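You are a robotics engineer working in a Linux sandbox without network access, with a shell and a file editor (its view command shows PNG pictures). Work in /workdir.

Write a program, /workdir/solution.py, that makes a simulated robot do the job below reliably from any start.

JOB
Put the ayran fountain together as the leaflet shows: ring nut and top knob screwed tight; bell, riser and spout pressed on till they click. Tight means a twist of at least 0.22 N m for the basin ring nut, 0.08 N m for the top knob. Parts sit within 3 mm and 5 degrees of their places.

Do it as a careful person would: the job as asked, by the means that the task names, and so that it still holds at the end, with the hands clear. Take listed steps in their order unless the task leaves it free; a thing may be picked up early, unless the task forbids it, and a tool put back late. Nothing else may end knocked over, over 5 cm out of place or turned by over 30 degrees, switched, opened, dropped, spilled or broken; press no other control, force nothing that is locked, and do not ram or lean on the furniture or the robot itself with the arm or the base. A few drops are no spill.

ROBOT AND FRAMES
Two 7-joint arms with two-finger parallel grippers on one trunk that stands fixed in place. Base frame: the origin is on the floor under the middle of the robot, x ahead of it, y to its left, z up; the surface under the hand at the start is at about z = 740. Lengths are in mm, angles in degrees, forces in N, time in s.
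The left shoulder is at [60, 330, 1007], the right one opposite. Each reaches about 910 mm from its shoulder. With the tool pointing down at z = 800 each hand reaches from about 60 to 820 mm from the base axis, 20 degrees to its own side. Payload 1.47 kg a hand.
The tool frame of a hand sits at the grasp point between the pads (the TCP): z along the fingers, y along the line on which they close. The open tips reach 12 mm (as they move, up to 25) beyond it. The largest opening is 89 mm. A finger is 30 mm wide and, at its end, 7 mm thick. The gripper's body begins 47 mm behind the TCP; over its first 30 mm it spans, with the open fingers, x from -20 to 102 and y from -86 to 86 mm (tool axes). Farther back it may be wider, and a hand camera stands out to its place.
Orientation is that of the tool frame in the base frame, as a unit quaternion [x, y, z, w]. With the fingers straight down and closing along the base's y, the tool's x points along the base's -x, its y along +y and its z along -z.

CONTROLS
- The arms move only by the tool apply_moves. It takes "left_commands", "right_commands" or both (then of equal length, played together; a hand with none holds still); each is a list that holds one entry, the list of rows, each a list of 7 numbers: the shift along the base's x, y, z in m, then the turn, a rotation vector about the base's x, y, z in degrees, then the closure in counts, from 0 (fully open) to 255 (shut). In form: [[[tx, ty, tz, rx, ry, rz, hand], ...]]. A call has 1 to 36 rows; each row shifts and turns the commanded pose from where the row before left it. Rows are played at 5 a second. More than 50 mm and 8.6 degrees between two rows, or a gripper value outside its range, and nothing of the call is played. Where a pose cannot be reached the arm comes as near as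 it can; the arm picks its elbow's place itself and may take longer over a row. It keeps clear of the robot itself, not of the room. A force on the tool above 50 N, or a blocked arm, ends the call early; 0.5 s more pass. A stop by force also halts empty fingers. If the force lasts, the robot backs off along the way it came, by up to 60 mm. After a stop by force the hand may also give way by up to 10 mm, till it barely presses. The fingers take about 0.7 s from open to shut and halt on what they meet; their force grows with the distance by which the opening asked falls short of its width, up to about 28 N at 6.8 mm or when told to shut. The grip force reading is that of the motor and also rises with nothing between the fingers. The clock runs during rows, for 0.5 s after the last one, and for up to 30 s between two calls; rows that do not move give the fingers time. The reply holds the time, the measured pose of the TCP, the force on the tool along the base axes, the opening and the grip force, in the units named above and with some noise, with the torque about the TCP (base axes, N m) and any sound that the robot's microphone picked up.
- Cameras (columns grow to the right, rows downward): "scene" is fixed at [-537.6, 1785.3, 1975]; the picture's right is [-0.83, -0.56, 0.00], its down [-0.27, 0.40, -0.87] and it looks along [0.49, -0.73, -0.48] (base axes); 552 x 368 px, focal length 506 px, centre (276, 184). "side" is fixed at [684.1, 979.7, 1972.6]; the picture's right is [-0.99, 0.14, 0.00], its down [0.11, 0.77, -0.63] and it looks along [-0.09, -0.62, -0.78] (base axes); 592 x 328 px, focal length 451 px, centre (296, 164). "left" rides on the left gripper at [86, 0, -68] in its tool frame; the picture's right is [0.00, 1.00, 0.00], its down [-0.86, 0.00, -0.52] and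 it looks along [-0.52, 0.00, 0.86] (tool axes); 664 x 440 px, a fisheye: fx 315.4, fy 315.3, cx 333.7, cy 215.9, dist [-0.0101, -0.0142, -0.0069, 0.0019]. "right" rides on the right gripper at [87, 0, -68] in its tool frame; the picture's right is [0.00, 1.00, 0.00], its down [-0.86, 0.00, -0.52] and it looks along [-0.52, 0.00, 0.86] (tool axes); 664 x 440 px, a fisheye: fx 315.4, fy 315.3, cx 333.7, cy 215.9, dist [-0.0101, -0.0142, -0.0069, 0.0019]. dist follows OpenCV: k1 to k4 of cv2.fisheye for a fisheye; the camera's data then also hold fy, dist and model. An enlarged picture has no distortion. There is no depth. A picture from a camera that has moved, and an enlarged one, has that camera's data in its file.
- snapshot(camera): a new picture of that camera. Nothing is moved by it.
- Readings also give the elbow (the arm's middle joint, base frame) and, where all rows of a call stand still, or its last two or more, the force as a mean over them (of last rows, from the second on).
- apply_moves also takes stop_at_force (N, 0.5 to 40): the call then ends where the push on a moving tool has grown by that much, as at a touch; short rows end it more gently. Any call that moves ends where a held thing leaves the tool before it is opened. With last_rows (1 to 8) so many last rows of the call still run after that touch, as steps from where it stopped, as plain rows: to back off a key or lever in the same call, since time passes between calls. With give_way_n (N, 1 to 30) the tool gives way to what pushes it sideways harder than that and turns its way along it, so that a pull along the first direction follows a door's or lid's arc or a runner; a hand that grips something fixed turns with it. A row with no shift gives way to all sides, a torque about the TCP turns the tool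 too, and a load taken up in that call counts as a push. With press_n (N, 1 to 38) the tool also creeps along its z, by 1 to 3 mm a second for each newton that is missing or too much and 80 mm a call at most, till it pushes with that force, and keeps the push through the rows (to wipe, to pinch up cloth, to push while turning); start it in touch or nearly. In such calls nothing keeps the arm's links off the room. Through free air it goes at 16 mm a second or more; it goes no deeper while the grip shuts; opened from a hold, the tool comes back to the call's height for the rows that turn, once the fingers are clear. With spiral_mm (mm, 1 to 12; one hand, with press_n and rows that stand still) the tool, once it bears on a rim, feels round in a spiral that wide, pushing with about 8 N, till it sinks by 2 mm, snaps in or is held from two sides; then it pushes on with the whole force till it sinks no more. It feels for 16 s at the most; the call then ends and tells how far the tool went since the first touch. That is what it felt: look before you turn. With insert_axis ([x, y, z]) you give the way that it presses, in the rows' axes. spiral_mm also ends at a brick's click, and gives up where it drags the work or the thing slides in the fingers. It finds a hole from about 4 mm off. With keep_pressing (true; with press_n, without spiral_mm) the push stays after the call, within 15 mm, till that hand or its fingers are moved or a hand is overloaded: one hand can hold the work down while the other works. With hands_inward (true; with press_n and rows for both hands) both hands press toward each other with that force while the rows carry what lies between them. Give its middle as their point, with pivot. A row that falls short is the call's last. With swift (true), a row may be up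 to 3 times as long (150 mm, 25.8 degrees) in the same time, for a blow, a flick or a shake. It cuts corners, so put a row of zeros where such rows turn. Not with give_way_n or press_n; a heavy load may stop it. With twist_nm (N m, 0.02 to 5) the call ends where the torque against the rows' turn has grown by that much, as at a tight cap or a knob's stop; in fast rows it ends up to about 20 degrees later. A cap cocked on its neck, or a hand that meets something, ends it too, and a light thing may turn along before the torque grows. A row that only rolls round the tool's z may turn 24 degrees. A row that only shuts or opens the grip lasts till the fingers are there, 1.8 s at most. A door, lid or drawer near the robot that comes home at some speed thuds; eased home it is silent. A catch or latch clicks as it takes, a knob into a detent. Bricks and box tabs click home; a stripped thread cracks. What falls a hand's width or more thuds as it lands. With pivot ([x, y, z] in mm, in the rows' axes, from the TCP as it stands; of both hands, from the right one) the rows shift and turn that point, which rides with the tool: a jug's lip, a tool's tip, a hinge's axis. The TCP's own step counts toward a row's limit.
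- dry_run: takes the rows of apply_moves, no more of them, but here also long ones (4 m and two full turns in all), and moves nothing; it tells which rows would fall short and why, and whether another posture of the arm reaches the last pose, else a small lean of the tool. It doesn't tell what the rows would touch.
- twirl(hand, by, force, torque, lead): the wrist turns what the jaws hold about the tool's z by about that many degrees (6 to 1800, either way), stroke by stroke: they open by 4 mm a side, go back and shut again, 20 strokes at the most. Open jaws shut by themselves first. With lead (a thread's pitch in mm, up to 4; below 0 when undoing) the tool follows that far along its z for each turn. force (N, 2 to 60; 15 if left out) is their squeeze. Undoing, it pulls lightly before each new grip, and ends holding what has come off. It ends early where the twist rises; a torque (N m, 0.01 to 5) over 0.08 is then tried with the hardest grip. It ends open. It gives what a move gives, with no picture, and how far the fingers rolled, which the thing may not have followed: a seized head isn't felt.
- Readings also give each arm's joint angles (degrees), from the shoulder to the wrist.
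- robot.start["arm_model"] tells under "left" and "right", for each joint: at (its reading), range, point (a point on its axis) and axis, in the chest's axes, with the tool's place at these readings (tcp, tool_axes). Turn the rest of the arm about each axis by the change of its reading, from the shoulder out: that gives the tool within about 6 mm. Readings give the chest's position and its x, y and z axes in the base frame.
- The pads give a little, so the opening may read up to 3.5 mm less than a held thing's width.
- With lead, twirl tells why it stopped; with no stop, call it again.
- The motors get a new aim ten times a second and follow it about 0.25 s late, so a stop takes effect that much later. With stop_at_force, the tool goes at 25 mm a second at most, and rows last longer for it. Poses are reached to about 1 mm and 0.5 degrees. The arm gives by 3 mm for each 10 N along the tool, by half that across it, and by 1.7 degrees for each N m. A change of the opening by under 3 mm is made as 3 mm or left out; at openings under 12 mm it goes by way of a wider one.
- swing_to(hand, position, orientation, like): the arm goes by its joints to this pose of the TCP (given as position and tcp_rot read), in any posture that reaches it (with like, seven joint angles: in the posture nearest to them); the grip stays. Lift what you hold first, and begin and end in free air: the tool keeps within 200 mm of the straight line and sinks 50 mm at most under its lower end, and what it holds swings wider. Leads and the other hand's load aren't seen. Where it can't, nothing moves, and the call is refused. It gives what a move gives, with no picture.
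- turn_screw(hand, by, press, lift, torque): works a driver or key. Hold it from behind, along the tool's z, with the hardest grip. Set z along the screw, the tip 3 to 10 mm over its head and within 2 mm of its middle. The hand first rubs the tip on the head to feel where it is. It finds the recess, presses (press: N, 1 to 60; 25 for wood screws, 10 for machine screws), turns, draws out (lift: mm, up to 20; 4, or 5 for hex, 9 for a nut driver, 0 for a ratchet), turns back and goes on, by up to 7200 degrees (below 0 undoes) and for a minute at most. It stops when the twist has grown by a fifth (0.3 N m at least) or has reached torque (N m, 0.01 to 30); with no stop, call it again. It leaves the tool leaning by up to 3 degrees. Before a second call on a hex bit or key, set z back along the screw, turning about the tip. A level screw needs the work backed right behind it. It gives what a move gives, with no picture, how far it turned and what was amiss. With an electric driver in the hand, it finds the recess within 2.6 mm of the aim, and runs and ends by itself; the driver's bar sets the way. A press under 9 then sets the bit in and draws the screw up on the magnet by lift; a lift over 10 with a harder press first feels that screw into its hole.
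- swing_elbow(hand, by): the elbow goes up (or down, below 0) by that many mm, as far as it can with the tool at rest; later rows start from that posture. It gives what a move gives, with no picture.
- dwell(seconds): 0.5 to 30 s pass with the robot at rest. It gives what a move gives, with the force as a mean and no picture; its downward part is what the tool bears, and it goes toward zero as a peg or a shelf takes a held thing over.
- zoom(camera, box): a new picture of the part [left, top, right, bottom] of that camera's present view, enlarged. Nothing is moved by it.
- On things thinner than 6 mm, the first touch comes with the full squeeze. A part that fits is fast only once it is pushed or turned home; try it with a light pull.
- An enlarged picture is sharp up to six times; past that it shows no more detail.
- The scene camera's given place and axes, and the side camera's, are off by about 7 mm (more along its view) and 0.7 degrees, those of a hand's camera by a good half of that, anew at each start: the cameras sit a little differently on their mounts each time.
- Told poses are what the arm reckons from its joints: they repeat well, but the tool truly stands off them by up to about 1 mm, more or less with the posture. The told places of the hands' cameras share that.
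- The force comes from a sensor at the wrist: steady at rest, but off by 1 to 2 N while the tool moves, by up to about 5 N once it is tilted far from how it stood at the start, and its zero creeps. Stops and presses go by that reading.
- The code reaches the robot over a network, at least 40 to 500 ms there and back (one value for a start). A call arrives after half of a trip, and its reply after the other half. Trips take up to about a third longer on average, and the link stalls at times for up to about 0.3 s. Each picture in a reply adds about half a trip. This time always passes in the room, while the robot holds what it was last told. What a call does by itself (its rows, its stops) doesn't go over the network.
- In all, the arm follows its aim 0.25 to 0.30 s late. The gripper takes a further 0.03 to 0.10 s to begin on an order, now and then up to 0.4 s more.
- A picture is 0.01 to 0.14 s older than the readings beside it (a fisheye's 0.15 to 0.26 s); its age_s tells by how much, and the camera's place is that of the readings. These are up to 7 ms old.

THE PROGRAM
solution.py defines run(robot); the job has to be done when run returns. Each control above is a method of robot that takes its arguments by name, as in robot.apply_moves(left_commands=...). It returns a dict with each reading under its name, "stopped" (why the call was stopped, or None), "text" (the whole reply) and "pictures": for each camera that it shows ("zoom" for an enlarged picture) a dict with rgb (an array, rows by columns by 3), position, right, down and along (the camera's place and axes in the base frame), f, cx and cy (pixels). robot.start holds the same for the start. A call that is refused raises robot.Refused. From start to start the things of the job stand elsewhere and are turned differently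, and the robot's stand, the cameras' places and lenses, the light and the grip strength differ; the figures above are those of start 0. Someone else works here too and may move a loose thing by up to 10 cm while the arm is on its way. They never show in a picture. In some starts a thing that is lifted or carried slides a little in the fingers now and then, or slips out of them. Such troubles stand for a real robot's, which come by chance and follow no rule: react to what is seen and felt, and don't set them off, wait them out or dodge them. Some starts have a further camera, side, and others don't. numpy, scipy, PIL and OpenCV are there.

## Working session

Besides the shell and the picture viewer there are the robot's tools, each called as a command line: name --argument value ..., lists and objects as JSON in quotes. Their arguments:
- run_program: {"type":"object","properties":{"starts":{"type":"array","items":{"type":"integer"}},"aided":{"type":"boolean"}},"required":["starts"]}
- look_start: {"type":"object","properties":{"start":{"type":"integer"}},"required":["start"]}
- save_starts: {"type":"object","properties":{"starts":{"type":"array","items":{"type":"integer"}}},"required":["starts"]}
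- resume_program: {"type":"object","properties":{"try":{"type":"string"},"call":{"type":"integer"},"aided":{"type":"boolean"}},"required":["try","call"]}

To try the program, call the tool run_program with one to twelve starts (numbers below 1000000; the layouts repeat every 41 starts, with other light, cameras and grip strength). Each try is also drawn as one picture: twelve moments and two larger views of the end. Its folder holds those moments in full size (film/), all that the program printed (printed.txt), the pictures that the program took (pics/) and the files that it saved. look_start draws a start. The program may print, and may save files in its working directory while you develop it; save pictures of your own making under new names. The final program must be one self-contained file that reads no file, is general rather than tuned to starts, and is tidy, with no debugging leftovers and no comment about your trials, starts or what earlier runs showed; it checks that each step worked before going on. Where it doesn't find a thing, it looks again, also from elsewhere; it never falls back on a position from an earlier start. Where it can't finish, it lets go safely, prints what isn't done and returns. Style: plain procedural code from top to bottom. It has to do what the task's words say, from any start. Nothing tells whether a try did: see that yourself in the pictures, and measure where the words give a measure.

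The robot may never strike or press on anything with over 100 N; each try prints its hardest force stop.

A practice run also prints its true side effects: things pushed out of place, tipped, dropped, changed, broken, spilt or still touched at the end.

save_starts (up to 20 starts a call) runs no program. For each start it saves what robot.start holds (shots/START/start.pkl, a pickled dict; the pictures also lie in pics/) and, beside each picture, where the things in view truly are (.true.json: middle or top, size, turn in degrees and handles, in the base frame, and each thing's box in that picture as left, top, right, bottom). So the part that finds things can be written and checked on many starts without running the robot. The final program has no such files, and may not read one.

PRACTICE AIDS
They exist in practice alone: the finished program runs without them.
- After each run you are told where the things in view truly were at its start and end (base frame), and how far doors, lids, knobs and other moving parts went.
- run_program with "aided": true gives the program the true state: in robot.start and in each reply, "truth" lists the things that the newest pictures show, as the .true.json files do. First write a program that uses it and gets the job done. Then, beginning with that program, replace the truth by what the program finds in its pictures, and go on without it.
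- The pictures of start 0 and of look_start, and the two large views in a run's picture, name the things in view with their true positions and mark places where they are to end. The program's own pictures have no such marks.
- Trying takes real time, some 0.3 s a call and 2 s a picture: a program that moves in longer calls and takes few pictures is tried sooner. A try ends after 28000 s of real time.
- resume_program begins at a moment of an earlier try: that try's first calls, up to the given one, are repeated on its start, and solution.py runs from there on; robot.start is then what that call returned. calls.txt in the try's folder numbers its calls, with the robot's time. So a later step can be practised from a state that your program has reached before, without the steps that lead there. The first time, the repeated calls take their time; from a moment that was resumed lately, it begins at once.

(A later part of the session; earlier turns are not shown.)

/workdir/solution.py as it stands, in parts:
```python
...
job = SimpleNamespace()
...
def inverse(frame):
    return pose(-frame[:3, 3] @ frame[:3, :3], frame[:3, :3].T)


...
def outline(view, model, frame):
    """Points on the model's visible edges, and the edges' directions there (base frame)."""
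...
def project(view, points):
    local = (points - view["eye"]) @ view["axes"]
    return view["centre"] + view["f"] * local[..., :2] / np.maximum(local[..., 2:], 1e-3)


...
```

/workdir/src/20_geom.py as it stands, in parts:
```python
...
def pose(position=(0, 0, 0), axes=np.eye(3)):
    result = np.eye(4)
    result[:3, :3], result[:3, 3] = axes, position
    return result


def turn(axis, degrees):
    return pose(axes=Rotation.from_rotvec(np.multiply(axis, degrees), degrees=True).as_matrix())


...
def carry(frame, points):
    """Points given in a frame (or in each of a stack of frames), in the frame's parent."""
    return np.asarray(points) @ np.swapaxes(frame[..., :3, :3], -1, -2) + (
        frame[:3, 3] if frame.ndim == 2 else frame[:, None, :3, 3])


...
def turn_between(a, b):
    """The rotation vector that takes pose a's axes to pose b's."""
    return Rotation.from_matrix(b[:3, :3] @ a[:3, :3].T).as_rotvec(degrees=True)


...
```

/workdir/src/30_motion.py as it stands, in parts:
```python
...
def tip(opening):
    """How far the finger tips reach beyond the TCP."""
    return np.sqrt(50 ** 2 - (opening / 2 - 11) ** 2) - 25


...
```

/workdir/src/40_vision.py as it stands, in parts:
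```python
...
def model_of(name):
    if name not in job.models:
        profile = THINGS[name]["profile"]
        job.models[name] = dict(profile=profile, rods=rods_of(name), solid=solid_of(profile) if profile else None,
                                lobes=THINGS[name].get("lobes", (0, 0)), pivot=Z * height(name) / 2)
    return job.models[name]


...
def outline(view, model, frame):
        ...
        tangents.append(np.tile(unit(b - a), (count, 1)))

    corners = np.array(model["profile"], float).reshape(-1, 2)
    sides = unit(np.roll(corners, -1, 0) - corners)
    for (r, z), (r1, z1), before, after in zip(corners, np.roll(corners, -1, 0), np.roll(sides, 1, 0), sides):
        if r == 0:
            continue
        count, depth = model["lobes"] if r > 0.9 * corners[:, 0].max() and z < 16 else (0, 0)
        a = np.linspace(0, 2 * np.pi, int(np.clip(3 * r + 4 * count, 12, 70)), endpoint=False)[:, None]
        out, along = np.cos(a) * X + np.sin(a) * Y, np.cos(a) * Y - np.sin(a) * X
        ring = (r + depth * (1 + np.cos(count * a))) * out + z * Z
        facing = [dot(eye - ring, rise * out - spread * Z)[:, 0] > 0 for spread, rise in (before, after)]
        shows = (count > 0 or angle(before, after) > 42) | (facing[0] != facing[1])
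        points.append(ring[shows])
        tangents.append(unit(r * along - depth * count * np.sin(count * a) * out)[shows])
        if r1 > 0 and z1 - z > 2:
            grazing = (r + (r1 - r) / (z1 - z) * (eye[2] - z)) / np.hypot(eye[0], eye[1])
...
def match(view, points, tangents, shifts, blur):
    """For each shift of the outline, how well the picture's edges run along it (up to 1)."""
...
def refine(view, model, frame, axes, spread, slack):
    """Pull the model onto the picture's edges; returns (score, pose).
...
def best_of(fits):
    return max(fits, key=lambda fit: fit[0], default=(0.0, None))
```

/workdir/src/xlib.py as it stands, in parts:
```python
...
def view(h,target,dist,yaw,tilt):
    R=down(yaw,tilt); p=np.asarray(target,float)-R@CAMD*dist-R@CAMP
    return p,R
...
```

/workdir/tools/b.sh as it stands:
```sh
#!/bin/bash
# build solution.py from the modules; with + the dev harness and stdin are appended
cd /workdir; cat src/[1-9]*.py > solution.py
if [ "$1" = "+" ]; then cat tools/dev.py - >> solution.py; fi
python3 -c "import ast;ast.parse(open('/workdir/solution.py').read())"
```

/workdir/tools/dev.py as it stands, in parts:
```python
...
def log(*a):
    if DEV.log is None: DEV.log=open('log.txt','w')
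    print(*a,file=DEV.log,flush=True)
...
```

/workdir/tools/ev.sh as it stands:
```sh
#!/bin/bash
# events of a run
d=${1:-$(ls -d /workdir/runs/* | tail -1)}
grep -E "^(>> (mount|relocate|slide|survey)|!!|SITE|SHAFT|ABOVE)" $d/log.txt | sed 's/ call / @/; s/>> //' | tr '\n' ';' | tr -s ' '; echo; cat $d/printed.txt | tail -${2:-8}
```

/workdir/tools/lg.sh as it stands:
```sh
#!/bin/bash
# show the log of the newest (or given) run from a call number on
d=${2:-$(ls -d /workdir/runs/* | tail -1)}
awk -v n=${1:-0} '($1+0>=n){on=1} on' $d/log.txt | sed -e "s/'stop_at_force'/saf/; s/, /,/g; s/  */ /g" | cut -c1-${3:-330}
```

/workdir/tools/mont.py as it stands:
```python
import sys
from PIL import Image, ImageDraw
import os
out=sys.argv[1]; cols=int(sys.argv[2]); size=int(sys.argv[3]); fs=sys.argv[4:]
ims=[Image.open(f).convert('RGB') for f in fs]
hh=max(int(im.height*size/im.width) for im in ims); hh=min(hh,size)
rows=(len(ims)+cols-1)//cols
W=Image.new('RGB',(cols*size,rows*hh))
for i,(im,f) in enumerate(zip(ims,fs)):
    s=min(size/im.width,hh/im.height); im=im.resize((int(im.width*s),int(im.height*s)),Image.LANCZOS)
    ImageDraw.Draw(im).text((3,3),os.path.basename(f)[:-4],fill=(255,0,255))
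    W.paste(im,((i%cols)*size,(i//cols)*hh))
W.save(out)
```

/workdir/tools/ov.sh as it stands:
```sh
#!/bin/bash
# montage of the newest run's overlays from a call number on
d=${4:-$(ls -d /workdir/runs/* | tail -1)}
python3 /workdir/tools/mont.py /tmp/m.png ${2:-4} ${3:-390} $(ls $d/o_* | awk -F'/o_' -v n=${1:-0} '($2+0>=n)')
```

```bash
cd /workdir; ls runs; ls runs/024_start0 | head -50; tools/ev.sh runs/024_start0; tools/lg.sh 286 runs/024_start0 260
```

```text
004_start0
005_start0
006_start0
007_start0
008_start17
009_start17
010_start17
011_start17
011_start8
012_start17
013_start17
014_start17
015_start17
016_start17
017_start17
018_start17
019_start17
020_start17
021_start17
022_start1
022_start12
022_start20
022_start27
022_start29
022_start30
022_start33
022_start35
022_start36
022_start37
022_start40
022_start5
023_start29
023_start30
023_start33
023_start37
024_start0
024_start17
025_start17
026_start0
calls.txt
cp_lay_out__27.pkl
cp_mount_basin_134.pkl
cp_mount_bell_203.pkl
cp_mount_dish_266.pkl
cp_mount_gasket_113.pkl
cp_mount_impeller_183.pkl
cp_mount_knob_326.pkl
cp_mount_ring_nut_161.pkl
cp_mount_riser_223.pkl
cp_mount_spout_289.pkl
cp_survey__6.pkl
film
film.png
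log.txt
o_001_0.jpg
o_002_1.jpg
o_009_2.jpg
o_010_3.jpg
o_011_4.jpg
o_012_5.jpg
o_013_6.jpg
o_014_7.jpg
o_015_8.jpg
o_016_9.jpg
o_017_10.jpg
o_018_11.jpg
o_019_12.jpg
o_020_13.jpg
o_026_14.jpg
o_027_15.jpg
o_031_16.jpg
o_040_17.jpg
o_040_18.jpg
o_048_19.jpg
o_056_20.jpg
o_056_21.jpg
o_064_22.jpg
o_072_23.jpg
o_072_24.jpg
o_079_25.jpg
o_087_26.jpg
o_087_27.jpg
o_095_28.jpg
o_104_29.jpg
o_117_30.jpg
o_125_31.jpg
o_125_32.jpg
o_126_33.jpg
o_134_34.jpg
survey @6;relocate impeller @27;relocate bell @44;relocate dish @60;relocate spout @76;slide_base @91;SITE [654. 129. 740.] yaw -82;mount gasket @113;ABOVE 0.2;mount basin @134;ABOVE 16.2;ABOVE -0.9;mount ring nut @161;ABOVE 5.8;mount impeller @183;SHAFT yaw -96.5;ABOVE -0.6;mount bell @203;ABOVE 1.4;mount riser @223;ABOVE 12.1;ABOVE 0.5;mount dish @266;ABOVE 0.0;mount spout @289;ABOVE 0.8;mount knob @326;!! set_down IndexError too many indices for array: array is 1-dimensional, but 2 were indexed;
                    ~~~~~~~~~^^^^^^^^^^^^^^^^^^^^^^^^^^^^^^^^^^^^^^^^^^
  File "solution.py", line 695, in best_grip
    strains = np.maximum(strain(hand, grips), strain(hand, shifted(grips, 60 * Z)))
                         ~~~~~~^^^^^^^^^^^^^
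  File "solution.py", line 252, in strain
    _, stretch, forearm, _ = posture(hand, frames[..., :3, 3], frames[..., :3, 2])
                                           ~~~~~~^^^^^^^^^^^^
IndexError: too many indices for array: array is 1-dimensional, but 2 were indexed
286 t777 apply l {saf: 6} 23 [654.7,128.3,919.5] F [-0.5,-0.3,0.1] T [0.08,-0.07,0.02] w 23.9 g 23.3 | stopped in row 23 (left hand): TOUCH
ABOVE 0.0
287 t778 apply l 1 [654.7,128.3,919.5] F [-0.4,-0.3,-0.1] T [0.06,-0.09,0.02] w 44.7 g 0.0 | 
288 t781 apply l 8 [653.8,127.5,984.0] F [-0.2,0.1,0.2] T [0.0,-0.07,0.0] w 44.7 g 0.0 | 
>> check_seat dish call 288
289 FIT check_seat ['dish'] 0.77 at [654.6 128.6 884. ] moved [ 0.1 0. -30. ] [ 0. -0.1 -0. ]
>> mount spout call 289
== checkpoint mount_spout_289 call 289
>> pick right spout False call 289
290 t787 apply l 20 [300.4,390.2,1079.9] F [-0.3,-0.3,0.0] T [0.07,-0.08,0.01] w 44.7 g 0.0 | 
291 t788 apply r 1 [300.8,-390.3,1079.4] F [0.2,0.5,-0.1] T [-0.04,0.0,-0.01] w 48.1 g 0.1 | 
292 t793 apply r 19 [661.3,-338.2,826.8] F [-0.4,0.4,-0.4] T [-0.04,-0.08,-0.02] w 48.1 g 0.0 | 
293 FIT look_closely ['spout'] 0.52 at [ 666.3 -335.7 753.4] moved [ 2.7 -2. -0.5] [0. 0. 4.3]
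294 t795 apply r 1 [661.3,-338.2,826.9] F [-0.4,0.4,-0.3] T [-0.05,-0.08,-0.02] w 48.1 g 0.2 | 
295 t796 apply r 4 [664.6,-339.8,795.9] F [-0.6,0.6,0.0] T [-0.08,-0.11,-0.01] w 48.1 g 0.1 | 
296 t799 apply r {saf: 6} 7 [664.4,-341.0,767.8] F [0.0,0.7,0.2] T [-0.09,-0.02,-0.01] w 48.1 g 0.1 | 
297 t800 apply r 1 [664.3,-341.0,768.1] F [-0.1,0.6,0.3] T [-0.09,-0.04,0.0] w 26.9 g 27.0 | 
298 t802 apply r 3 [664.3,-341.0,768.1] F [-0.2,0.6,0.3] T [-0.1,-0.03,-0.01] w 26.9 g 27.6 | 
299 t804 apply r 6 [663.8,-340.6,812.9] F [-0.1,0.5,-0.9] T [-0.09,-0.02,-0.01] w 26.9 g 28.3 | 
>> hand_over spout call 299
300 t810 apply r 24 [460.2,59.9,900.0] F [-1.2,1.2,-0.2] T [-0.23,-0.13,-0.15] w 26.9 g 27.7 | 
301 FIT look_in_hand ['spout'] 0.49 at [459.9 74.2 893.4] moved [-0.2 -0.2 0.6] [ 0. 0.2 -0.3]
301 FIT look_in_hand ['spout'] 0.47 at [460. 74.2 893.3] moved [-0.3 -0.1 0.7] [-1.3 0.1 -0.4]
302 t812 apply l 1 [300.5,390.2,1079.8] F [-0.4,0.0,0.0] T [0.01,-0.09,0.01] w 44.7 g 0.1 | 
303 t816 apply l 17 [460.2,141.9,961.6] F [-2.7,0.0,-1.4] T [-0.13,-0.31,0.3] w 44.7 g 0.1 | 
304 FIT hand_over ['spout'] 0.63 at [459.4 74.7 894.5] moved [-0.5 0.5 1.1] [-0.1 -0.3 0.1]
305 t818 apply l 4 [458.7,122.9,944.0] F [-2.7,0.4,-1.0] T [-0.13,-0.3,0.3] w 44.7 g 0.0 | 
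306 t821 apply l {saf: 5} 8 [459.8,105.0,924.9] F [-2.6,0.1,-1.6] T [-0.16,-0.3,0.3] w 44.7 g 0.1 | 
307 t822 apply l {saf: 4} 4 [459.2,100.3,920.9] F [-2.5,0.4,-1.5] T [-0.18,-0.29,0.28] w 44.7 g 0.1 | 
308 t824 apply l 1 [459.3,100.5,920.9] F [-2.6,0.7,-1.4] T [-0.27,-0.36,0.23] w 27.5 g 22.5 | 
309 t825 apply l 3 [459.3,100.5,920.9] F [-2.8,0.4,-1.3] T [-0.06,-0.33,0.41] w 27.5 g 22.6 | 
310 t826 apply r 1 [460.4,59.8,900.2] F [-1.1,1.2,1.3] T [-0.27,-0.12,-0.13] w 39.3 g 0.1 | 
311 t829 apply r 7 [460.2,11.0,950.0] F [-1.2,1.1,0.5] T [-0.2,-0.13,-0.15] w 39.3 g 0.0 | 
312 t836 apply r 34 [300.0,-390.4,1080.1] F [0.1,0.3,0.2] T [-0.03,-0.01,-0.02] w 39.3 g 0.1 | 
>> set_on spout call 312
313 t842 apply l 23 [656.5,153.5,1015.0] F [-0.6,0.0,-1.0] T [0.01,-0.12,0.01] w 27.5 g 22.4 | 
314 FIT look_in_hand ['spout'] 0.43 at [656.6 153.5 978. ] moved [-0.1 -0. 0.1] [ 0. -0.1 0.1]
314 FIT look_in_hand ['spout'] 0.44 at [656.6 153.5 978. ] moved [-0.1 -0. 0.1] [-0. -0. 0.2]
315 FIT look_at_host ['riser'] 0.79 at [654.7 129. 847.7] moved [ 0.3 0.4 -0.3] [-0. 0. 0.]
316 t845 apply l 4 [654.9,128.8,1002.1] F [-0.3,-0.1,-1.2] T [0.02,-0.07,0.01] w 27.5 g 22.8 | 
317 t847 apply l {saf: 5} 7 [654.2,128.8,980.9] F [0.0,-0.3,-0.9] T [0.06,-0.02,0.01] w 27.5 g 22.4 | 
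318 t849 apply l 3 [655.0,129.4,980.6] F [-0.4,-0.4,-0.8] T [0.09,-0.09,0.01] w 27.5 g 22.3 | 
319 t850 apply l 3 [654.2,128.9,981.4] F [-0.4,-0.1,-1.4] T [0.05,-0.09,0.01] w 27.5 g 21.9 | 
320 t852 apply l 3 [654.7,129.0,981.2] F [-0.6,-0.1,-1.1] T [0.03,-0.12,0.02] w 27.5 g 22.7 | 
>> lower spout call 320
321 t854 apply l {saf: 6} 9 [654.6,128.7,963.8] F [-2.3,0.5,3.8] T [0.07,-0.01,0.01] w 27.5 g 22.5 | 
ABOVE 0.8
322 t857 apply l {'press_n': 18,'give_way_n': 1.5,'insert_axis': [0,0,-1]} 8 [654.1,128.8,963.2] F [-1.2,-0.1,16.4] T [0.08,0.03,0.02] w 27.5 g 23.4 | 
323 t859 apply l {'press_n': 24,'give_way_n': 1.5,'insert_axis': [0,0,-1]} 8 [654.0,129.1,953.3] F [-0.9,-0.1,18.2] T [0.06,0.04,0.01] w 27.3 g 22.9 | heard: snap
324 t861 apply l 1 [654.0,129.1,953.2] F [-0.2,-0.4,0.0] T [0.07,-0.05,0.02] w 44.7 g 0.1 | 
325 t864 apply l 8 [650.5,130.5,1003.5] F [-0.5,-0.3,-0.2] T [0.07,-0.1,0.0] w 44.7 g 0.0 | 
>> check_seat spout call 325
326 FIT check_seat ['spout'] 0.53 at [654.5 129. 926.1] moved [-0.3 -0. -8.9] [-0.3 0. 0. ]
>> mount knob call 326
== checkpoint mount_knob_326 call 326
>> pick right knob False call 326
327 t869 apply l 19 [299.8,389.6,1079.7] F [-0.5,-0.3,-0.1] T [0.06,-0.1,0.01] w 44.7 g 0.1 | 
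328 t871 apply r 1 [299.9,-390.3,1080.0] F [0.0,0.4,0.4] T [-0.04,-0.03,-0.01] w 43.3 g 0.0 | 
329 t875 apply r 18 [542.8,-407.7,827.3] F [0.0,0.3,0.4] T [-0.03,-0.02,-0.01] w 43.3 g 0.1 | 
330 FIT look_closely ['knob'] 0.83 at [ 540. -400.1 750.3] moved [-1.4 -2.3 -0.9] [0. 0. 0.2]
331 t877 apply r 1 [542.8,-407.6,827.4] F [0.1,0.3,0.4] T [-0.02,0.0,-0.02] w 43.3 g 0.1 | 
332 t879 apply r 4 [541.5,-409.8,795.5] F [-0.6,0.8,0.4] T [-0.11,-0.11,-0.01] w 43.3 g 0.0 | 
333 t881 apply r {saf: 6} 7 [542.1,-410.0,767.3] F [-0.2,0.7,0.0] T [-0.09,-0.05,-0.02] w 43.3 g 0.0 | 
334 t883 apply r 1 [542.1,-410.2,767.2] F [-0.2,0.8,0.3] T [-0.11,-0.05,-0.02] w 22.9 g 27.7 | 
335 t884 apply r 3 [542.0,-410.2,767.2] F [-0.3,0.9,0.4] T [-0.13,-0.07,-0.02] w 22.9 g 27.7 | 
336 t886 apply r 6 [541.7,-410.3,812.5] F [-0.2,0.4,-0.2] T [-0.07,-0.06,-0.02] w 22.9 g 28.0 | 
>> hand_over knob call 336
337 t892 apply r 21 [520.4,-119.9,850.2] F [-1.4,1.6,0.6] T [-0.32,-0.17,-0.16] w 22.9 g 27.4 | 
338 FIT look_in_hand ['knob'] 0.80 at [ 520.7 -100.8 845.6] moved [-0.1 -0.3 0.7] [-0. 0.5 -1.4]
338 FIT look_in_hand ['knob'] 0.80 at [ 520.7 -100.6 845.6] moved [-0.2 -0.3 0.8] [ 0. 0.4 -1.3]
339 t894 apply l 1 [299.9,389.6,1079.7] F [-0.4,-0.2,-0.4] T [0.06,-0.08,0.02] w 38.9 g 0.0 | 
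340 t899 apply l 22 [519.2,-37.9,907.0] F [-2.2,-0.1,-1.6] T [-0.14,-0.25,0.26] w 38.9 g 0.0 | 
341 FIT hand_over ['knob'] 0.81 at [ 519.9 -100.6 846.3] moved [-0.8 0.1 0.7] [ 0.1 -0. 0. ]
342 t901 apply l 4 [519.0,-56.8,888.2] F [-2.6,-0.2,-1.5] T [-0.13,-0.3,0.29] w 38.9 g 0.0 | 
343 t904 apply l {saf: 5} 7 [519.7,-73.4,873.6] F [-2.5,-0.2,-1.7] T [-0.13,-0.28,0.28] w 38.9 g 0.1 | 
344 t905 apply l {saf: 4} 5 [519.5,-77.3,868.5] F [-2.8,-0.3,-1.3] T [-0.1,-0.31,0.31] w 38.9 g 0.1 | 
345 t907 apply l 1 [519.4,-77.3,868.6] F [-2.9,-0.2,-1.2] T [-0.13,-0.35,0.27] w 22.9 g 22.7 | 
346 t908 apply l 3 [519.5,-77.3,868.6] F [-2.8,-0.2,-0.9] T [-0.15,-0.24,0.33] w 22.9 g 22.8 | 
347 t909 apply r 1 [520.3,-120.0,850.2] F [-1.5,0.8,1.2] T [-0.23,-0.16,-0.18] w 33.6 g 0.1 | 
348 t912 apply r 7 [519.6,-170.2,899.3] F [-1.2,1.1,0.6] T [-0.21,-0.14,-0.15] w 33.6 g 0.1 | 
349 t917 apply r 24 [300.0,-389.4,1080.4] F [0.1,0.2,0.5] T [-0.02,-0.02,-0.02] w 33.6 g 0.0 | 
>> set_down left call 349
!! set_down IndexError too many indices for array: array is 1-dimensional,but 2 were indexed
```

View /workdir/start0/pics/000_side.png

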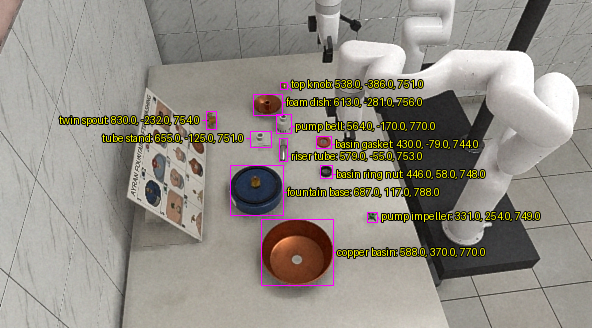

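```bash
cd /workdir; ls pics runs/004_start0 runs/004_start0/pics | head -60; cat shots/0/pics/000_side.true.json | head -c 3500; tools/ov.sh 293 4 390 runs/024_start0
```

```text
pics:

runs/004_start0:
calls.txt
film
film.png
pics
printed.txt
solution.py

runs/004_start0/pics:
000_left.json
000_left.png
000_right.json
000_right.png
000_scene.json
000_scene.png
000_side.json
000_side.png
001_zoom.json
001_zoom.png
002_zoom.json
002_zoom.png
005_left.json
005_left.png
{"time_s": 0.0, "things": [{"name": "fountain base", "centre": [687.0, 117.0, 788.0], "size": [170.0, 170.0, 96.0], "yaw": 91.0, "tilt": 0, "foot_top_z": [740.0, 836.0], "box": [230, 165, 283, 215]}, {"name": "basin gasket", "centre": [430.0, -79.0, 744.0], "size": [52.0, 52.0, 9.0], "yaw": -171.0, "tilt": 0, "foot_top_z": [740.0, 749.0], "box": [316, 136, 331, 148]}, {"name": "copper basin", "centre": [588.0, 370.0, 770.0], "size": [209.0, 209.0, 60.0], "yaw": -16.0, "tilt": 0, "foot_top_z": [740.0, 800.0], "box": [261, 219, 333, 285]}, {"name": "pump impeller", "centre": [331.0, 254.0, 749.0], "size": [38.0, 38.0, 18.0], "yaw": -152.0, "tilt": 0, "foot_top_z": [740.0, 758.0], "box": [367, 212, 377, 222]}, {"name": "foam dish", "centre": [613.0, -281.0, 756.0], "size": [111.0, 111.0, 32.0], "yaw": 1.0, "tilt": 0, "foot_top_z": [740.0, 772.0], "box": [253, 94, 282, 115]}, {"name": "basin ring nut", "centre": [446.0, 58.0, 748.0], "size": [43.0, 43.0, 16.0], "yaw": 100.0, "tilt": 0, "foot_top_z": [740.0, 756.0], "box": [320, 165, 332, 178]}, {"name": "pump bell", "centre": [564.0, -170.0, 770.0], "size": [53.0, 53.0, 61.0], "yaw": -60.0, "tilt": 0, "foot_top_z": [740.0, 801.0], "box": [276, 114, 291, 133]}, {"name": "riser tube", "centre": [579.0, -55.0, 753.0], "size": [29.0, 29.0, 92.0], "yaw": 21.0, "tilt":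 96, "foot_top_z": [731.0, 775.0], "box": [279, 138, 287, 161]}, {"name": "twin spout", "centre": [830.0, -232.0, 754.0], "size": [90.0, 28.0, 36.0], "yaw": 92.0, "tilt": 90, "foot_top_z": [740.0, 768.0], "box": [206, 111, 216, 129]}, {"name": "top knob", "centre": [538.0, -386.0, 751.0], "size": [23.0, 23.0, 28.0], "yaw": 99.0, "tilt": 90, "foot_top_z": [740.0, 763.0], "box": [280, 82, 287, 89]}, {"name": "tube stand", "centre": [655.0, -125.0, 751.0], "size": [70.0, 70.0, 22.0], "yaw": -90.0, "tilt": 0, "foot_top_z": [740.0, 762.0], "box": [250, 131, 271, 147]}]}
```

View /tmp/m.png

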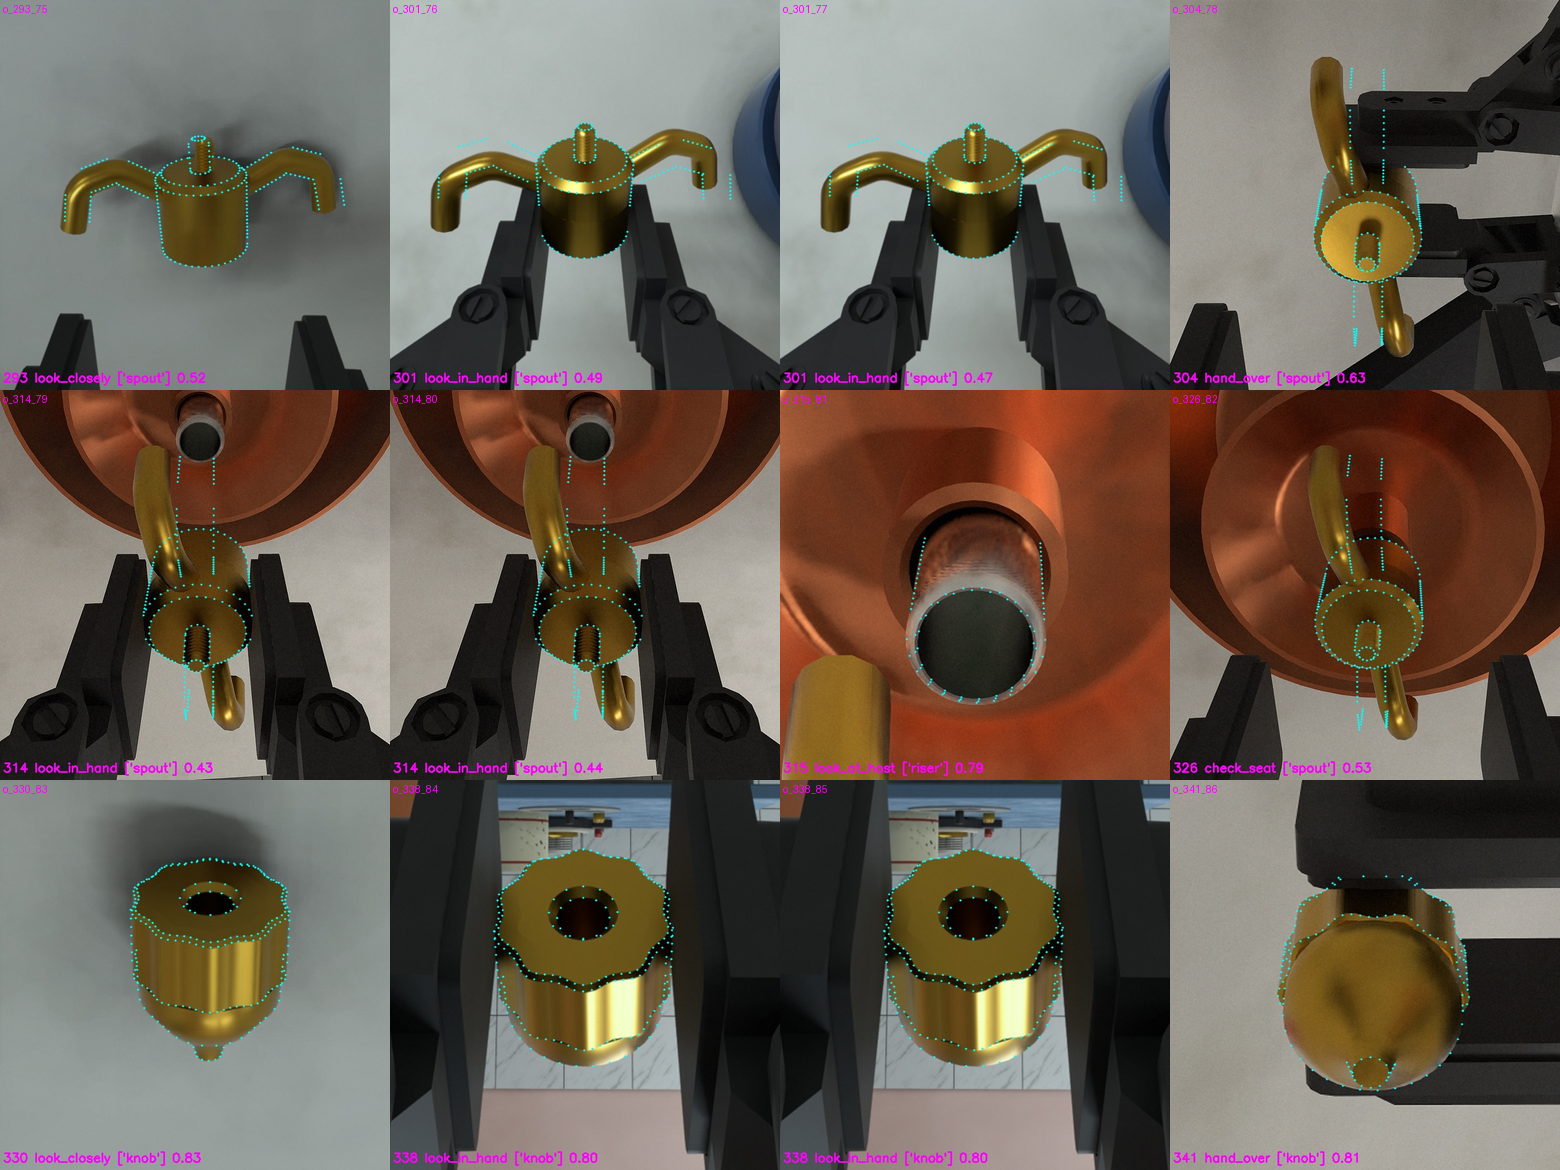

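```bash
cd /workdir; python3 - <<'E'
import re
t0=0;prev=''
for l in open('runs/024_start0/log.txt'):
    m=re.match(r'(\d+) t(\d+) (\w+) (\w) (\{.*?\})? *(\d+)?',l)
    if m:
        t=int(m.group(2)); rows=int(m.group(6) or 0)
        if t-t0>rows*0.2+4: print(m.group(1),'dt',t-t0,'rows',rows,m.group(3),prev[:60])
        t0=t;prev=''
    else: prev+=l.strip()[:28]+';'
E
cat runs/024_start0/calls.txt | sed -n '1,5p;290,300p' | cut -c1-200; tools/lg.sh 134 runs/024_start0 230 | sed -n '1,45p'
```

```text
21 dt 17 rows 12 apply 9 FIT scan ['leaflet'] 0.80 ;10 FIT scan ['base'] 0.82 at;11
178 dt 64 rows 0 twirl ABOVE 5.8;
179 dt 63 rows 0 twirl 
180 dt 34 rows 0 twirl 
1 0.2 s zoom
2 0.7 s zoom
3 8.8 s apply_moves
4 9.9 s apply_moves
5 17.7 s apply_moves
290 787.1 s apply_moves
291 788.3 s apply_moves
292 793.0 s apply_moves
293 793.2 s zoom
294 794.7 s apply_moves
295 796.4 s apply_moves
296 798.7 s apply_moves
297 800.5 s apply_moves
298 802.0 s apply_moves
299 804.0 s apply_moves
300 810.1 s apply_moves
134 FIT check_seat ['gasket'] 0.92 at [654.3 128.5 789.7] moved [ -0. -0.4 -18.3] [ 0.1 -0.2 0. ]
>> mount basin call 134
== checkpoint mount_basin_134 call 134
>> pick left basin False call 134
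135 t316 apply l 1 [654.9,128.7,877.5] F [0.1,0.0,-0.4] T [-0.01,0.0,0.01] w 23.9 g 0.1 | 
136 t320 apply l 19 [546.8,254.8,841.9] F [-1.0,-0.2,-0.2] T [0.05,-0.15,-0.03] w 23.9 g 0.0 | 
137 FIT look_closely ['basin'] 0.82 at [587.9 370.1 739.6] moved [-0.5 1. 0.4] [ 0. -0. -0.]
138 t322 apply l 1 [546.8,254.8,842.0] F [-0.9,-0.3,-0.1] T [0.05,-0.14,-0.03] w 23.9 g 0.1 | 
139 t323 apply l 3 [548.6,261.6,828.6] F [-0.7,0.2,-0.2] T [-0.01,-0.11,-0.03] w 23.9 g 0.1 | 
140 t326 apply l {saf: 6} 11 [554.8,277.8,785.9] F [-0.7,-0.4,0.0] T [0.07,-0.11,0.0] w 23.9 g 0.0 | 
141 t328 apply l 1 [555.0,278.4,786.9] F [-0.6,2.0,2.1] T [0.11,-0.19,0.0] w 5.2 g 27.5 | 
142 t329 apply l 3 [554.9,278.1,786.9] F [0.2,1.8,2.4] T [0.15,-0.14,-0.01] w 5.2 g 27.9 | 
143 t331 apply l 6 [554.3,277.5,830.7] F [-0.6,0.1,-4.1] T [-0.38,0.04,-0.02] w 5.2 g 27.4 | 
>> set_on basin call 143
144 t335 apply l 14 [495.5,192.7,908.6] F [-0.5,0.2,-5.4] T [-0.19,0.19,-0.01] w 5.2 g 27.2 | 
145 FIT look_in_hand ['basin'] 0.26 at [576. 246.6 861.3] moved [-1.2 1. -0.4] [-0.2 -0.1 0. ]
145 FIT look_in_hand ['basin'] 0.50 at [578.3 249.4 855.9] moved [-2.3 -0.2 5.9] [ 0.1 -0.2 0.1]
146 FIT look_at_host ['base'] 0.75 at [654.3 128.1 740.1] moved [-0.1 -0.8 0.1] [ 0. -0. 0.]
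147 t340 apply l 13 [572.1,71.6,899.3] F [-0.8,0.3,-5.2] T [-0.22,0.17,-0.03] w 5.2 g 27.2 | 
148 t342 apply l {saf: 5} 6 [571.9,71.3,880.5] F [-0.9,0.0,-5.4] T [-0.16,0.14,-0.02] w 5.2 g 26.9 | 
149 t343 apply l 3 [572.1,71.2,880.0] F [-1.2,0.4,-5.6] T [-0.21,0.08,-0.04] w 5.2 g 27.5 | 
150 t345 apply l 3 [571.8,71.7,879.4] F [-0.8,0.2,-5.6] T [-0.19,0.14,-0.02] w 5.2 g 27.7 | 
>> lower basin call 150
151 t347 apply l {saf: 9} 12 [571.8,70.7,866.4] F [-0.4,0.3,-2.1] T [-0.01,-0.21,-0.07] w 5.2 g 26.9 | stopped in row 8 (left hand): TOUCH
ABOVE 16.2
152 t349 apply l 4 [572.0,70.9,892.7] F [-0.8,-0.1,-5.4] T [-0.16,0.16,-0.02] w 5.2 g 27.3 | 
153 t352 apply l 11 [494.8,189.0,913.0] F [-0.8,0.1,-5.6] T [-0.18,0.15,-0.02] w 5.2 g 27.4 | 
154 FIT look_in_hand ['basin'] 0.59 at [575.9 245.7 860.4] moved [-0.8 1.1 -0.8] [ 0.2 0.1 -0. ]
154 FIT look_in_hand ['basin'] 0.46 at [574.7 243.4 862.7] moved [ 0.4 2.4 -3.7] [-1.8 0. 0. ]
155 FIT look_at_host ['base'] 0.77 at [654.3 128.6 739.9] moved [ 0.1 0.5 -0.1] [ 0. -0. 0.]
156 t357 apply l 13 [572.8,74.1,894.9] F [-1.2,0.1,-5.4] T [-0.18,0.11,-0.03] w 5.2 g 26.6 | 
157 t359 apply l {saf: 5} 7 [573.2,73.3,874.3] F [-1.0,0.3,-5.5] T [-0.21,0.12,-0.04] w 5.2 g 26.6 | 
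>> lower basin call 157
158 t362 apply l {saf: 9} 12 [573.9,73.8,845.1] F [0.1,2.0,-1.8] T [-0.16,-0.05,0.08] w 5.2 g 27.4 | 
ABOVE -0.9
159 t364 apply l 1 [573.7,73.7,845.1] F [-1.1,0.2,-1.6] T [0.04,-0.24,-0.03] w 23.9 g 0.1 | 
160 t367 apply l 8 [551.1,58.5,903.5] F [-1.1,0.0,-1.5] T [0.05,-0.23,-0.03] w 23.9 g 0.0 | 
>> check_seat basin call 160
161 FIT check_seat ['basin'] 0.73 at [654.1 127.9 799.1] moved [ -0.3 -0.7 -13.9] [ 0.2 -0. -0. ]
>> mount ring nut call 161
== checkpoint mount_ring nut_161 call 161
>> pick left ring nut False call 161
162 t369 apply l 1 [551.2,58.5,903.4] F [-1.1,-0.1,-1.6] T [0.08,-0.24,-0.02] w 62.8 g 0.2 | 
163 t372 apply l 13 [445.9,59.4,827.8] F [-0.3,-0.1,-0.2] T [0.01,-0.05,0.01] w 62.8 g 0.1 | 
164 FIT look_closely ['ring nut'] 0.75 at [445.3 58.5 739.7] moved [-0.6 -0.9 -0.4] [-0. -0. -0.]
```

```bash
cd /workdir; python3 tools/mont.py /tmp/m.png 4 390 $(ls runs/024_start0/o_* | awk -F'/o_' '($2+0>=135 && $2+0<=161)'); tools/lg.sh 245 runs/024_start0 230 | sed -n '1,32p'
```

```text
245 t692 apply l 3 [459.4,106.3,922.9] F [-3.6,-0.4,-0.6] T [-0.35,-0.36,0.31] w 16.4 g 21.3 | 
246 t694 apply r 1 [460.4,59.7,899.8] F [-1.2,1.3,0.6] T [-0.2,-0.13,-0.14] w 27.3 g 0.1 | 
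247 t696 apply r 7 [459.6,10.5,949.4] F [-1.1,0.9,0.1] T [-0.13,-0.11,-0.13] w 27.3 g 0.1 | 
248 t704 apply r 34 [300.3,-389.4,1079.5] F [0.2,0.6,0.0] T [-0.07,0.01,-0.01] w 27.3 g 0.1 | 
>> set_on riser call 248
249 t708 apply l 20 [631.0,137.4,965.6] F [-0.3,-0.3,-1.0] T [0.06,-0.08,0.02] w 16.4 g 21.0 | 
250 FIT look_in_hand ['riser'] 0.77 at [630.8 137.5 902.4] moved [-0.3 0.2 0.3] [-0.2 0.2 -0. ]
250 FIT look_in_hand ['riser'] 0.79 at [630.7 137.6 902.2] moved [-0.4 0.2 0.5] [-0.1 0.3 0. ]
251 FIT look_at_host ['bell'] 0.83 at [654.4 128.6 802.5] moved [ 0. -0.2 -0. ] [-0. -0. 0.]
252 t711 apply l 4 [654.9,128.9,951.5] F [-0.4,-0.1,-0.5] T [0.03,-0.09,0.01] w 16.4 g 21.3 | 
253 t714 apply l {saf: 5} 7 [655.0,128.3,931.9] F [-0.6,-0.2,-0.4] T [0.03,-0.09,0.03] w 16.4 g 20.9 | 
254 t715 apply l 3 [654.6,128.6,931.1] F [-0.6,-0.3,-0.5] T [0.05,-0.11,0.01] w 16.4 g 21.2 | 
>> lower riser call 254
255 t717 apply l {saf: 6} 10 [655.1,128.6,923.3] F [-0.2,-0.3,-0.7] T [0.05,-0.06,0.01] w 16.4 g 21.5 | stopped in row 6 (left hand): TOUCH
ABOVE 12.1
256 t719 apply l 4 [655.2,128.7,948.1] F [-0.7,-0.1,-1.1] T [0.03,-0.12,0.01] w 16.4 g 21.4 | 
257 t720 apply l 5 [631.2,137.8,965.0] F [-0.4,0.3,-0.7] T [-0.03,-0.08,0.01] w 16.4 g 21.6 | 
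258 FIT look_in_hand ['riser'] 0.77 at [630.8 137.9 901.6] moved [-0. -0. 0.2] [ 0. 0.1 -0. ]
258 FIT look_in_hand ['riser'] 0.79 at [630.8 137.9 901.5] moved [-0.1 -0. 0.2] [ 0. 0.1 -0. ]
259 FIT look_at_host ['bell'] 0.82 at [654.1 128.7 802.9] moved [-0.3 0.1 0.4] [-0. -0. 0.]
260 t724 apply l 4 [654.5,128.4,952.4] F [-0.5,0.0,-0.7] T [0.01,-0.1,0.02] w 16.4 g 21.0 | 
261 t726 apply l {saf: 5} 7 [654.7,128.7,931.5] F [-0.2,0.2,-0.2] T [-0.02,-0.05,0.02] w 16.4 g 21.3 | 
>> lower riser call 261
262 t729 apply l {saf: 6} 10 [655.0,128.2,911.9] F [-1.5,0.1,3.5] T [0.08,-0.02,0.01] w 16.4 g 21.1 | 
ABOVE 0.5
263 t731 apply l {'press_n': 18,'give_way_n': 1.5,'insert_axis': [0,0,-1]} 8 [654.2,128.6,910.6] F [-1.6,0.5,15.2] T [-0.07,-0.06,0.02] w 16.4 g 21.1 | heard: snap
264 t733 apply l 1 [654.1,128.7,910.7] F [-0.1,0.1,-0.2] T [0.0,-0.04,0.01] w 32.3 g 0.1 | 
265 t735 apply l 8 [651.2,129.7,961.8] F [-0.2,0.0,0.2] T [0.0,-0.06,0.01] w 32.3 g 0.0 | 
>> check_seat riser call 265
266 FIT check_seat ['riser'] 0.86 at [654.3 129. 848. ] moved [ 0.1 0.3 -10. ] [ 0.1 -0.1 -0. ]
>> mount dish call 266
== checkpoint mount_dish_266 call 266
```

View /tmp/m.png

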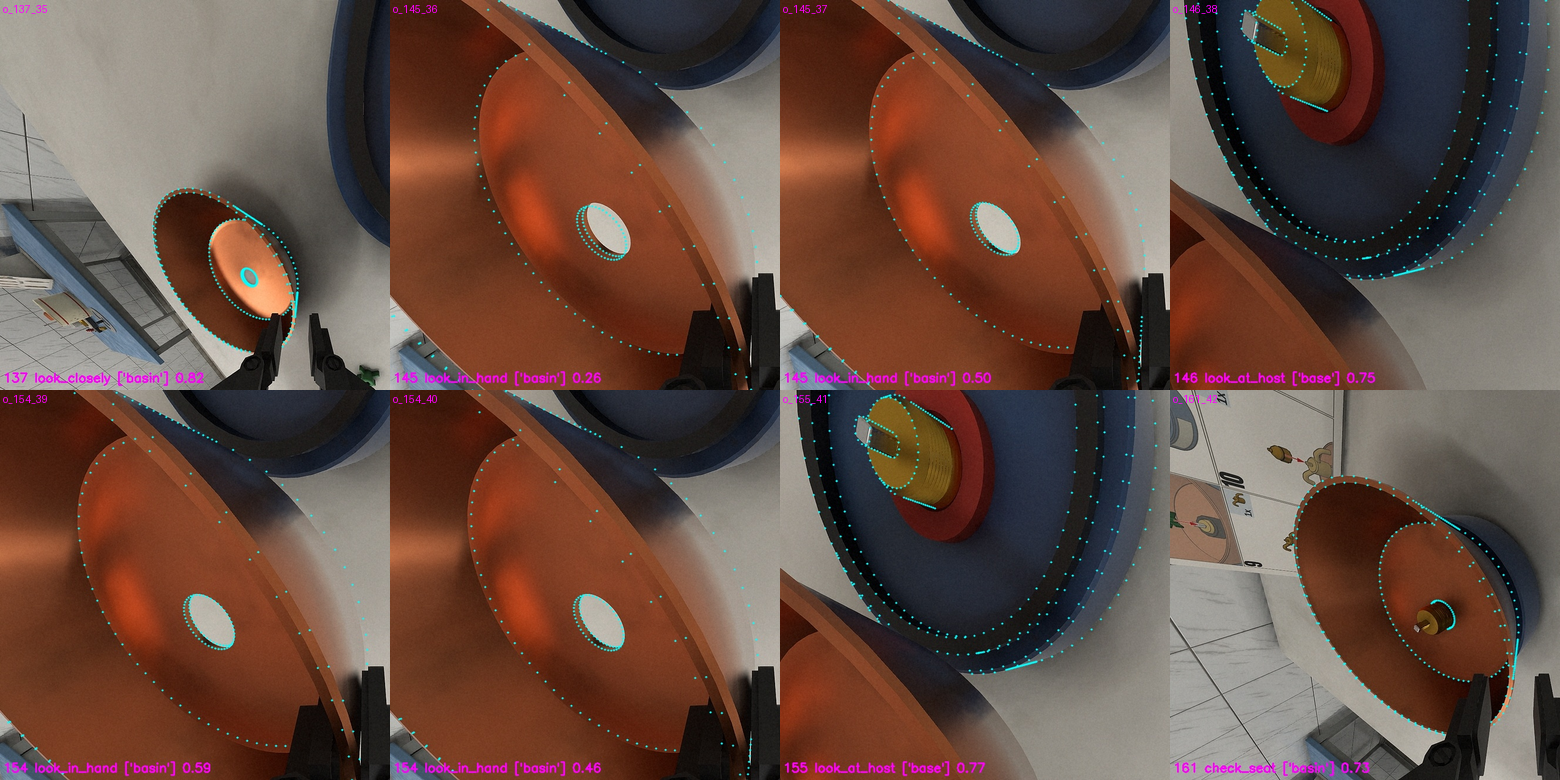

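```bash
cd /workdir; grep -h "FIT calibrate" runs/02[234]_*/log.txt | awk '{print $5}' | tr '\n' ' '; echo; ls runs/024_start0/v_145* runs/024_start0/v_154*; grep -h "look_in_hand \['basin" runs/*/log.txt | head -20; tools/b.sh; cat > /tmp/bv.py <<'E'
import pickle,sys,cv2,numpy as np
sys.path.insert(0,'/workdir')
import solution as S
from solution import *
job.models={};job.clouds={}
def load(p):
    d=pickle.load(open(p,'rb')); v=d['view']; v['rgb']=cv2.imdecode(d['png'],1); v['fields']={}
    v['smooth']=cv2.GaussianBlur(v['rgb'].astype(np.float32),(0,0),1.2); return d,v
def draw(view,model,frame,path):
    im=view['rgb'].copy(); p,_=outline(view,model,frame)
    for u,v in project(view,p):
        if abs(u)<3000 and abs(v)<3000: cv2.circle(im,(int(u*16),int(v*16)),20,(0,255,255),-1,cv2.LINE_AA,4)
    cv2.imwrite(path,im[...,::-1])
E
python3 - <<'E'
exec(open('/tmp/bv.py').read())
import glob
for p in sorted(glob.glob('/workdir/runs/024*/v_*.pkl')):
    d,v=load(p)
    if d['name']==['basin'] and d['who']=='look_in_hand':
        T=v['hands'][0][0]; H=inverse(T)@d['found']; G=inverse(T)@d['guess']
        print(p[-22:],'%.2f'%d['score'],'hold',H[:3,3].round(1),H[:3,2].round(3),'guess',G[:3,3].round(1),G[:3,2].round(3), v['rgb'].shape, round(v['f']))
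E
```

```text
0.94 0.95 0.89 0.87 0.95 0.90 0.94 0.97 0.96 0.94 0.98 0.93 0.95 0.92 0.90 0.89 0.94 0.97 0.99 0.99 0.98 0.92 0.94 0.98 0.96 0.94 0.98 0.93 0.95 0.92 0.99 0.99 0.93 0.86 0.95 0.90 
runs/024_start0/v_145_36.pkl
runs/024_start0/v_145_37.pkl
runs/024_start0/v_154_39.pkl
runs/024_start0/v_154_40.pkl
35 FIT look_in_hand ['basin'] 0.75 at [586.3  84.4 845.4] moved [-2.8 -0.6  7.3] [ 0.2 -0.  -0. ]
37 FIT look_in_hand ['basin'] 0.81 at [449.6  68.3 856.1] moved [-0.7 -3.6  2.3] [ 2.3 -0.1 -0. ]
40 FIT look_in_hand ['basin'] 0.53 at [446.7  66.4 857.7] moved [-1.  -3.1  1.3] [ 2.4 -0.  -0. ]
145 FIT look_in_hand ['basin'] 0.26 at [576.  246.6 861.3] moved [-1.2  1.  -0.4] [-0.2 -0.1  0. ]
145 FIT look_in_hand ['basin'] 0.50 at [578.3 249.4 855.9] moved [-2.3 -0.2  5.9] [ 0.1 -0.2  0.1]
154 FIT look_in_hand ['basin'] 0.59 at [575.9 245.7 860.4] moved [-0.8  1.1 -0.8] [ 0.2  0.1 -0. ]
154 FIT look_in_hand ['basin'] 0.46 at [574.7 243.4 862.7] moved [ 0.4  2.4 -3.7] [-1.8  0.   0. ]
120 FIT look_in_hand ['basin'] 0.21 at [513.7 205.9 861.5] moved [0.4 0.2 0.2] [ 0.1  0.1 -0.1]
120 FIT look_in_hand ['basin'] 0.58 at [513.3 209.7 857. ] moved [-3.   0.4  5. ] [-0.4 -0.2  0.1]
24_start0/v_145_36.pkl 0.26 hold [ -1.1 -71.5  80.6] [-0.001 -0.381 -0.925] guess [  0.  -72.5  81. ] [-0.002 -0.378 -0.926] (664, 664, 3) 582
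24_start0/v_145_37.pkl 0.50 hold [ -2.3 -72.7  87. ] [ 0.001 -0.377 -0.926] guess [  0.  -72.5  81. ] [-0.002 -0.378 -0.926] (664, 664, 3) 582
24_start0/v_154_39.pkl 0.59 hold [ -3.1 -71.6  86.2] [-0.    -0.373 -0.928] guess [ -2.3 -72.7  87. ] [ 0.001 -0.377 -0.926] (664, 664, 3) 611
24_start0/v_154_40.pkl 0.46 hold [ -1.9 -70.3  83.2] [ 0.001 -0.406 -0.914] guess [ -2.3 -72.7  87. ] [ 0.001 -0.377 -0.926] (664, 664, 3) 611
4_start17/v_120_35.pkl 0.21 hold [  0.9 -71.9  81.3] [-0.003 -0.382 -0.924] guess [  0.5 -72.1  81.1] [-0.001 -0.384 -0.923] (664, 664, 3) 635
4_start17/v_120_36.pkl 0.58 hold [ -2.5 -71.7  86. ] [ 0.002 -0.39  -0.921] guess [  0.5 -72.1  81.1] [-0.001 -0.384 -0.923] (664, 664, 3) 635
```

```bash
cd /workdir; sed -i 's/int(np.clip(3 \* r + 4 \* count, 12, 70))/int(np.clip(3 * r + 4 * count, 12, max(70, 2 * r)))/' src/40_vision.py; tools/b.sh; python3 - <<'E'
exec(open('/tmp/bv.py').read())
for k,p in enumerate(['/workdir/runs/024_start0/v_145_36.pkl','/workdir/runs/024_start17/v_120_35.pkl']):
    d,v=load(p)
    T=v['hands'][0][0]; G=d['guess']
    pads=carry(T,Z*(tip(5.2)-8))
    model=dict(model_of('basin'),pivot=carry(inverse(G),pads))
    for j,spread in enumerate([(0.01,0.01,0.01,3,3,1),(1,0.5,1,3,3,1),(3,3,3,3,3,3)]):
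        best=best_of([refine(v,model,T@pose(Z*(tip(5.2)-8))@turn(X,a)@inverse(T@pose(Z*(tip(5.2)-8)))@G,T[:3,:3],spread,1.5) for a in (-3,-2,-1,0,1,2,3)])
        s,F=best
        H=inverse(T)@F
        print(k,spread,'%.2f'%s,H[:3,3].round(1),'pad moved',((carry(F,model['pivot'])-pads)@T[:3,:3]).round(1),(turn_between(G,F)@T[:3,:3]).round(1))
        draw(v,model,F,'/tmp/b%d%d.jpg'%(k,j))
E
python3 tools/mont.py /tmp/m.png 3 520 /tmp/b0[012].jpg /tmp/b1[012].jpg
```

```text
0 (0.01, 0.01, 0.01, 3, 3, 1) 0.40 [ -0.8 -70.4  83.3] pad moved [-0.  0. -0.] [-1.8 -0.6 -0.1]
0 (1, 0.5, 1, 3, 3, 1) 0.47 [ -0.4 -71.5  83.4] pad moved [-0.1  0.1  1.4] [-0.8 -0.1 -0.2]
0 (3, 3, 3, 3, 3, 3) 0.48 [ -0.5 -71.6  83.6] pad moved [-0.1  0.   1.5] [-0.8 -0.1 -0.2]
1 (0.01, 0.01, 0.01, 3, 3, 1) 0.40 [ -0.4 -70.1  83.2] pad moved [-0.  0. -0.] [-1.7 -0.6 -0.2]
1 (1, 0.5, 1, 3, 3, 1) 0.52 [ -0.6 -71.5  84.3] pad moved [-0.3  0.1  2.7] [-0.4 -0.2 -0.5]
1 (3, 3, 3, 3, 3, 3) 0.53 [ -0.7 -71.7  84.7] pad moved [-0.3 -0.   3.1] [-0.3 -0.2 -0.5]
```

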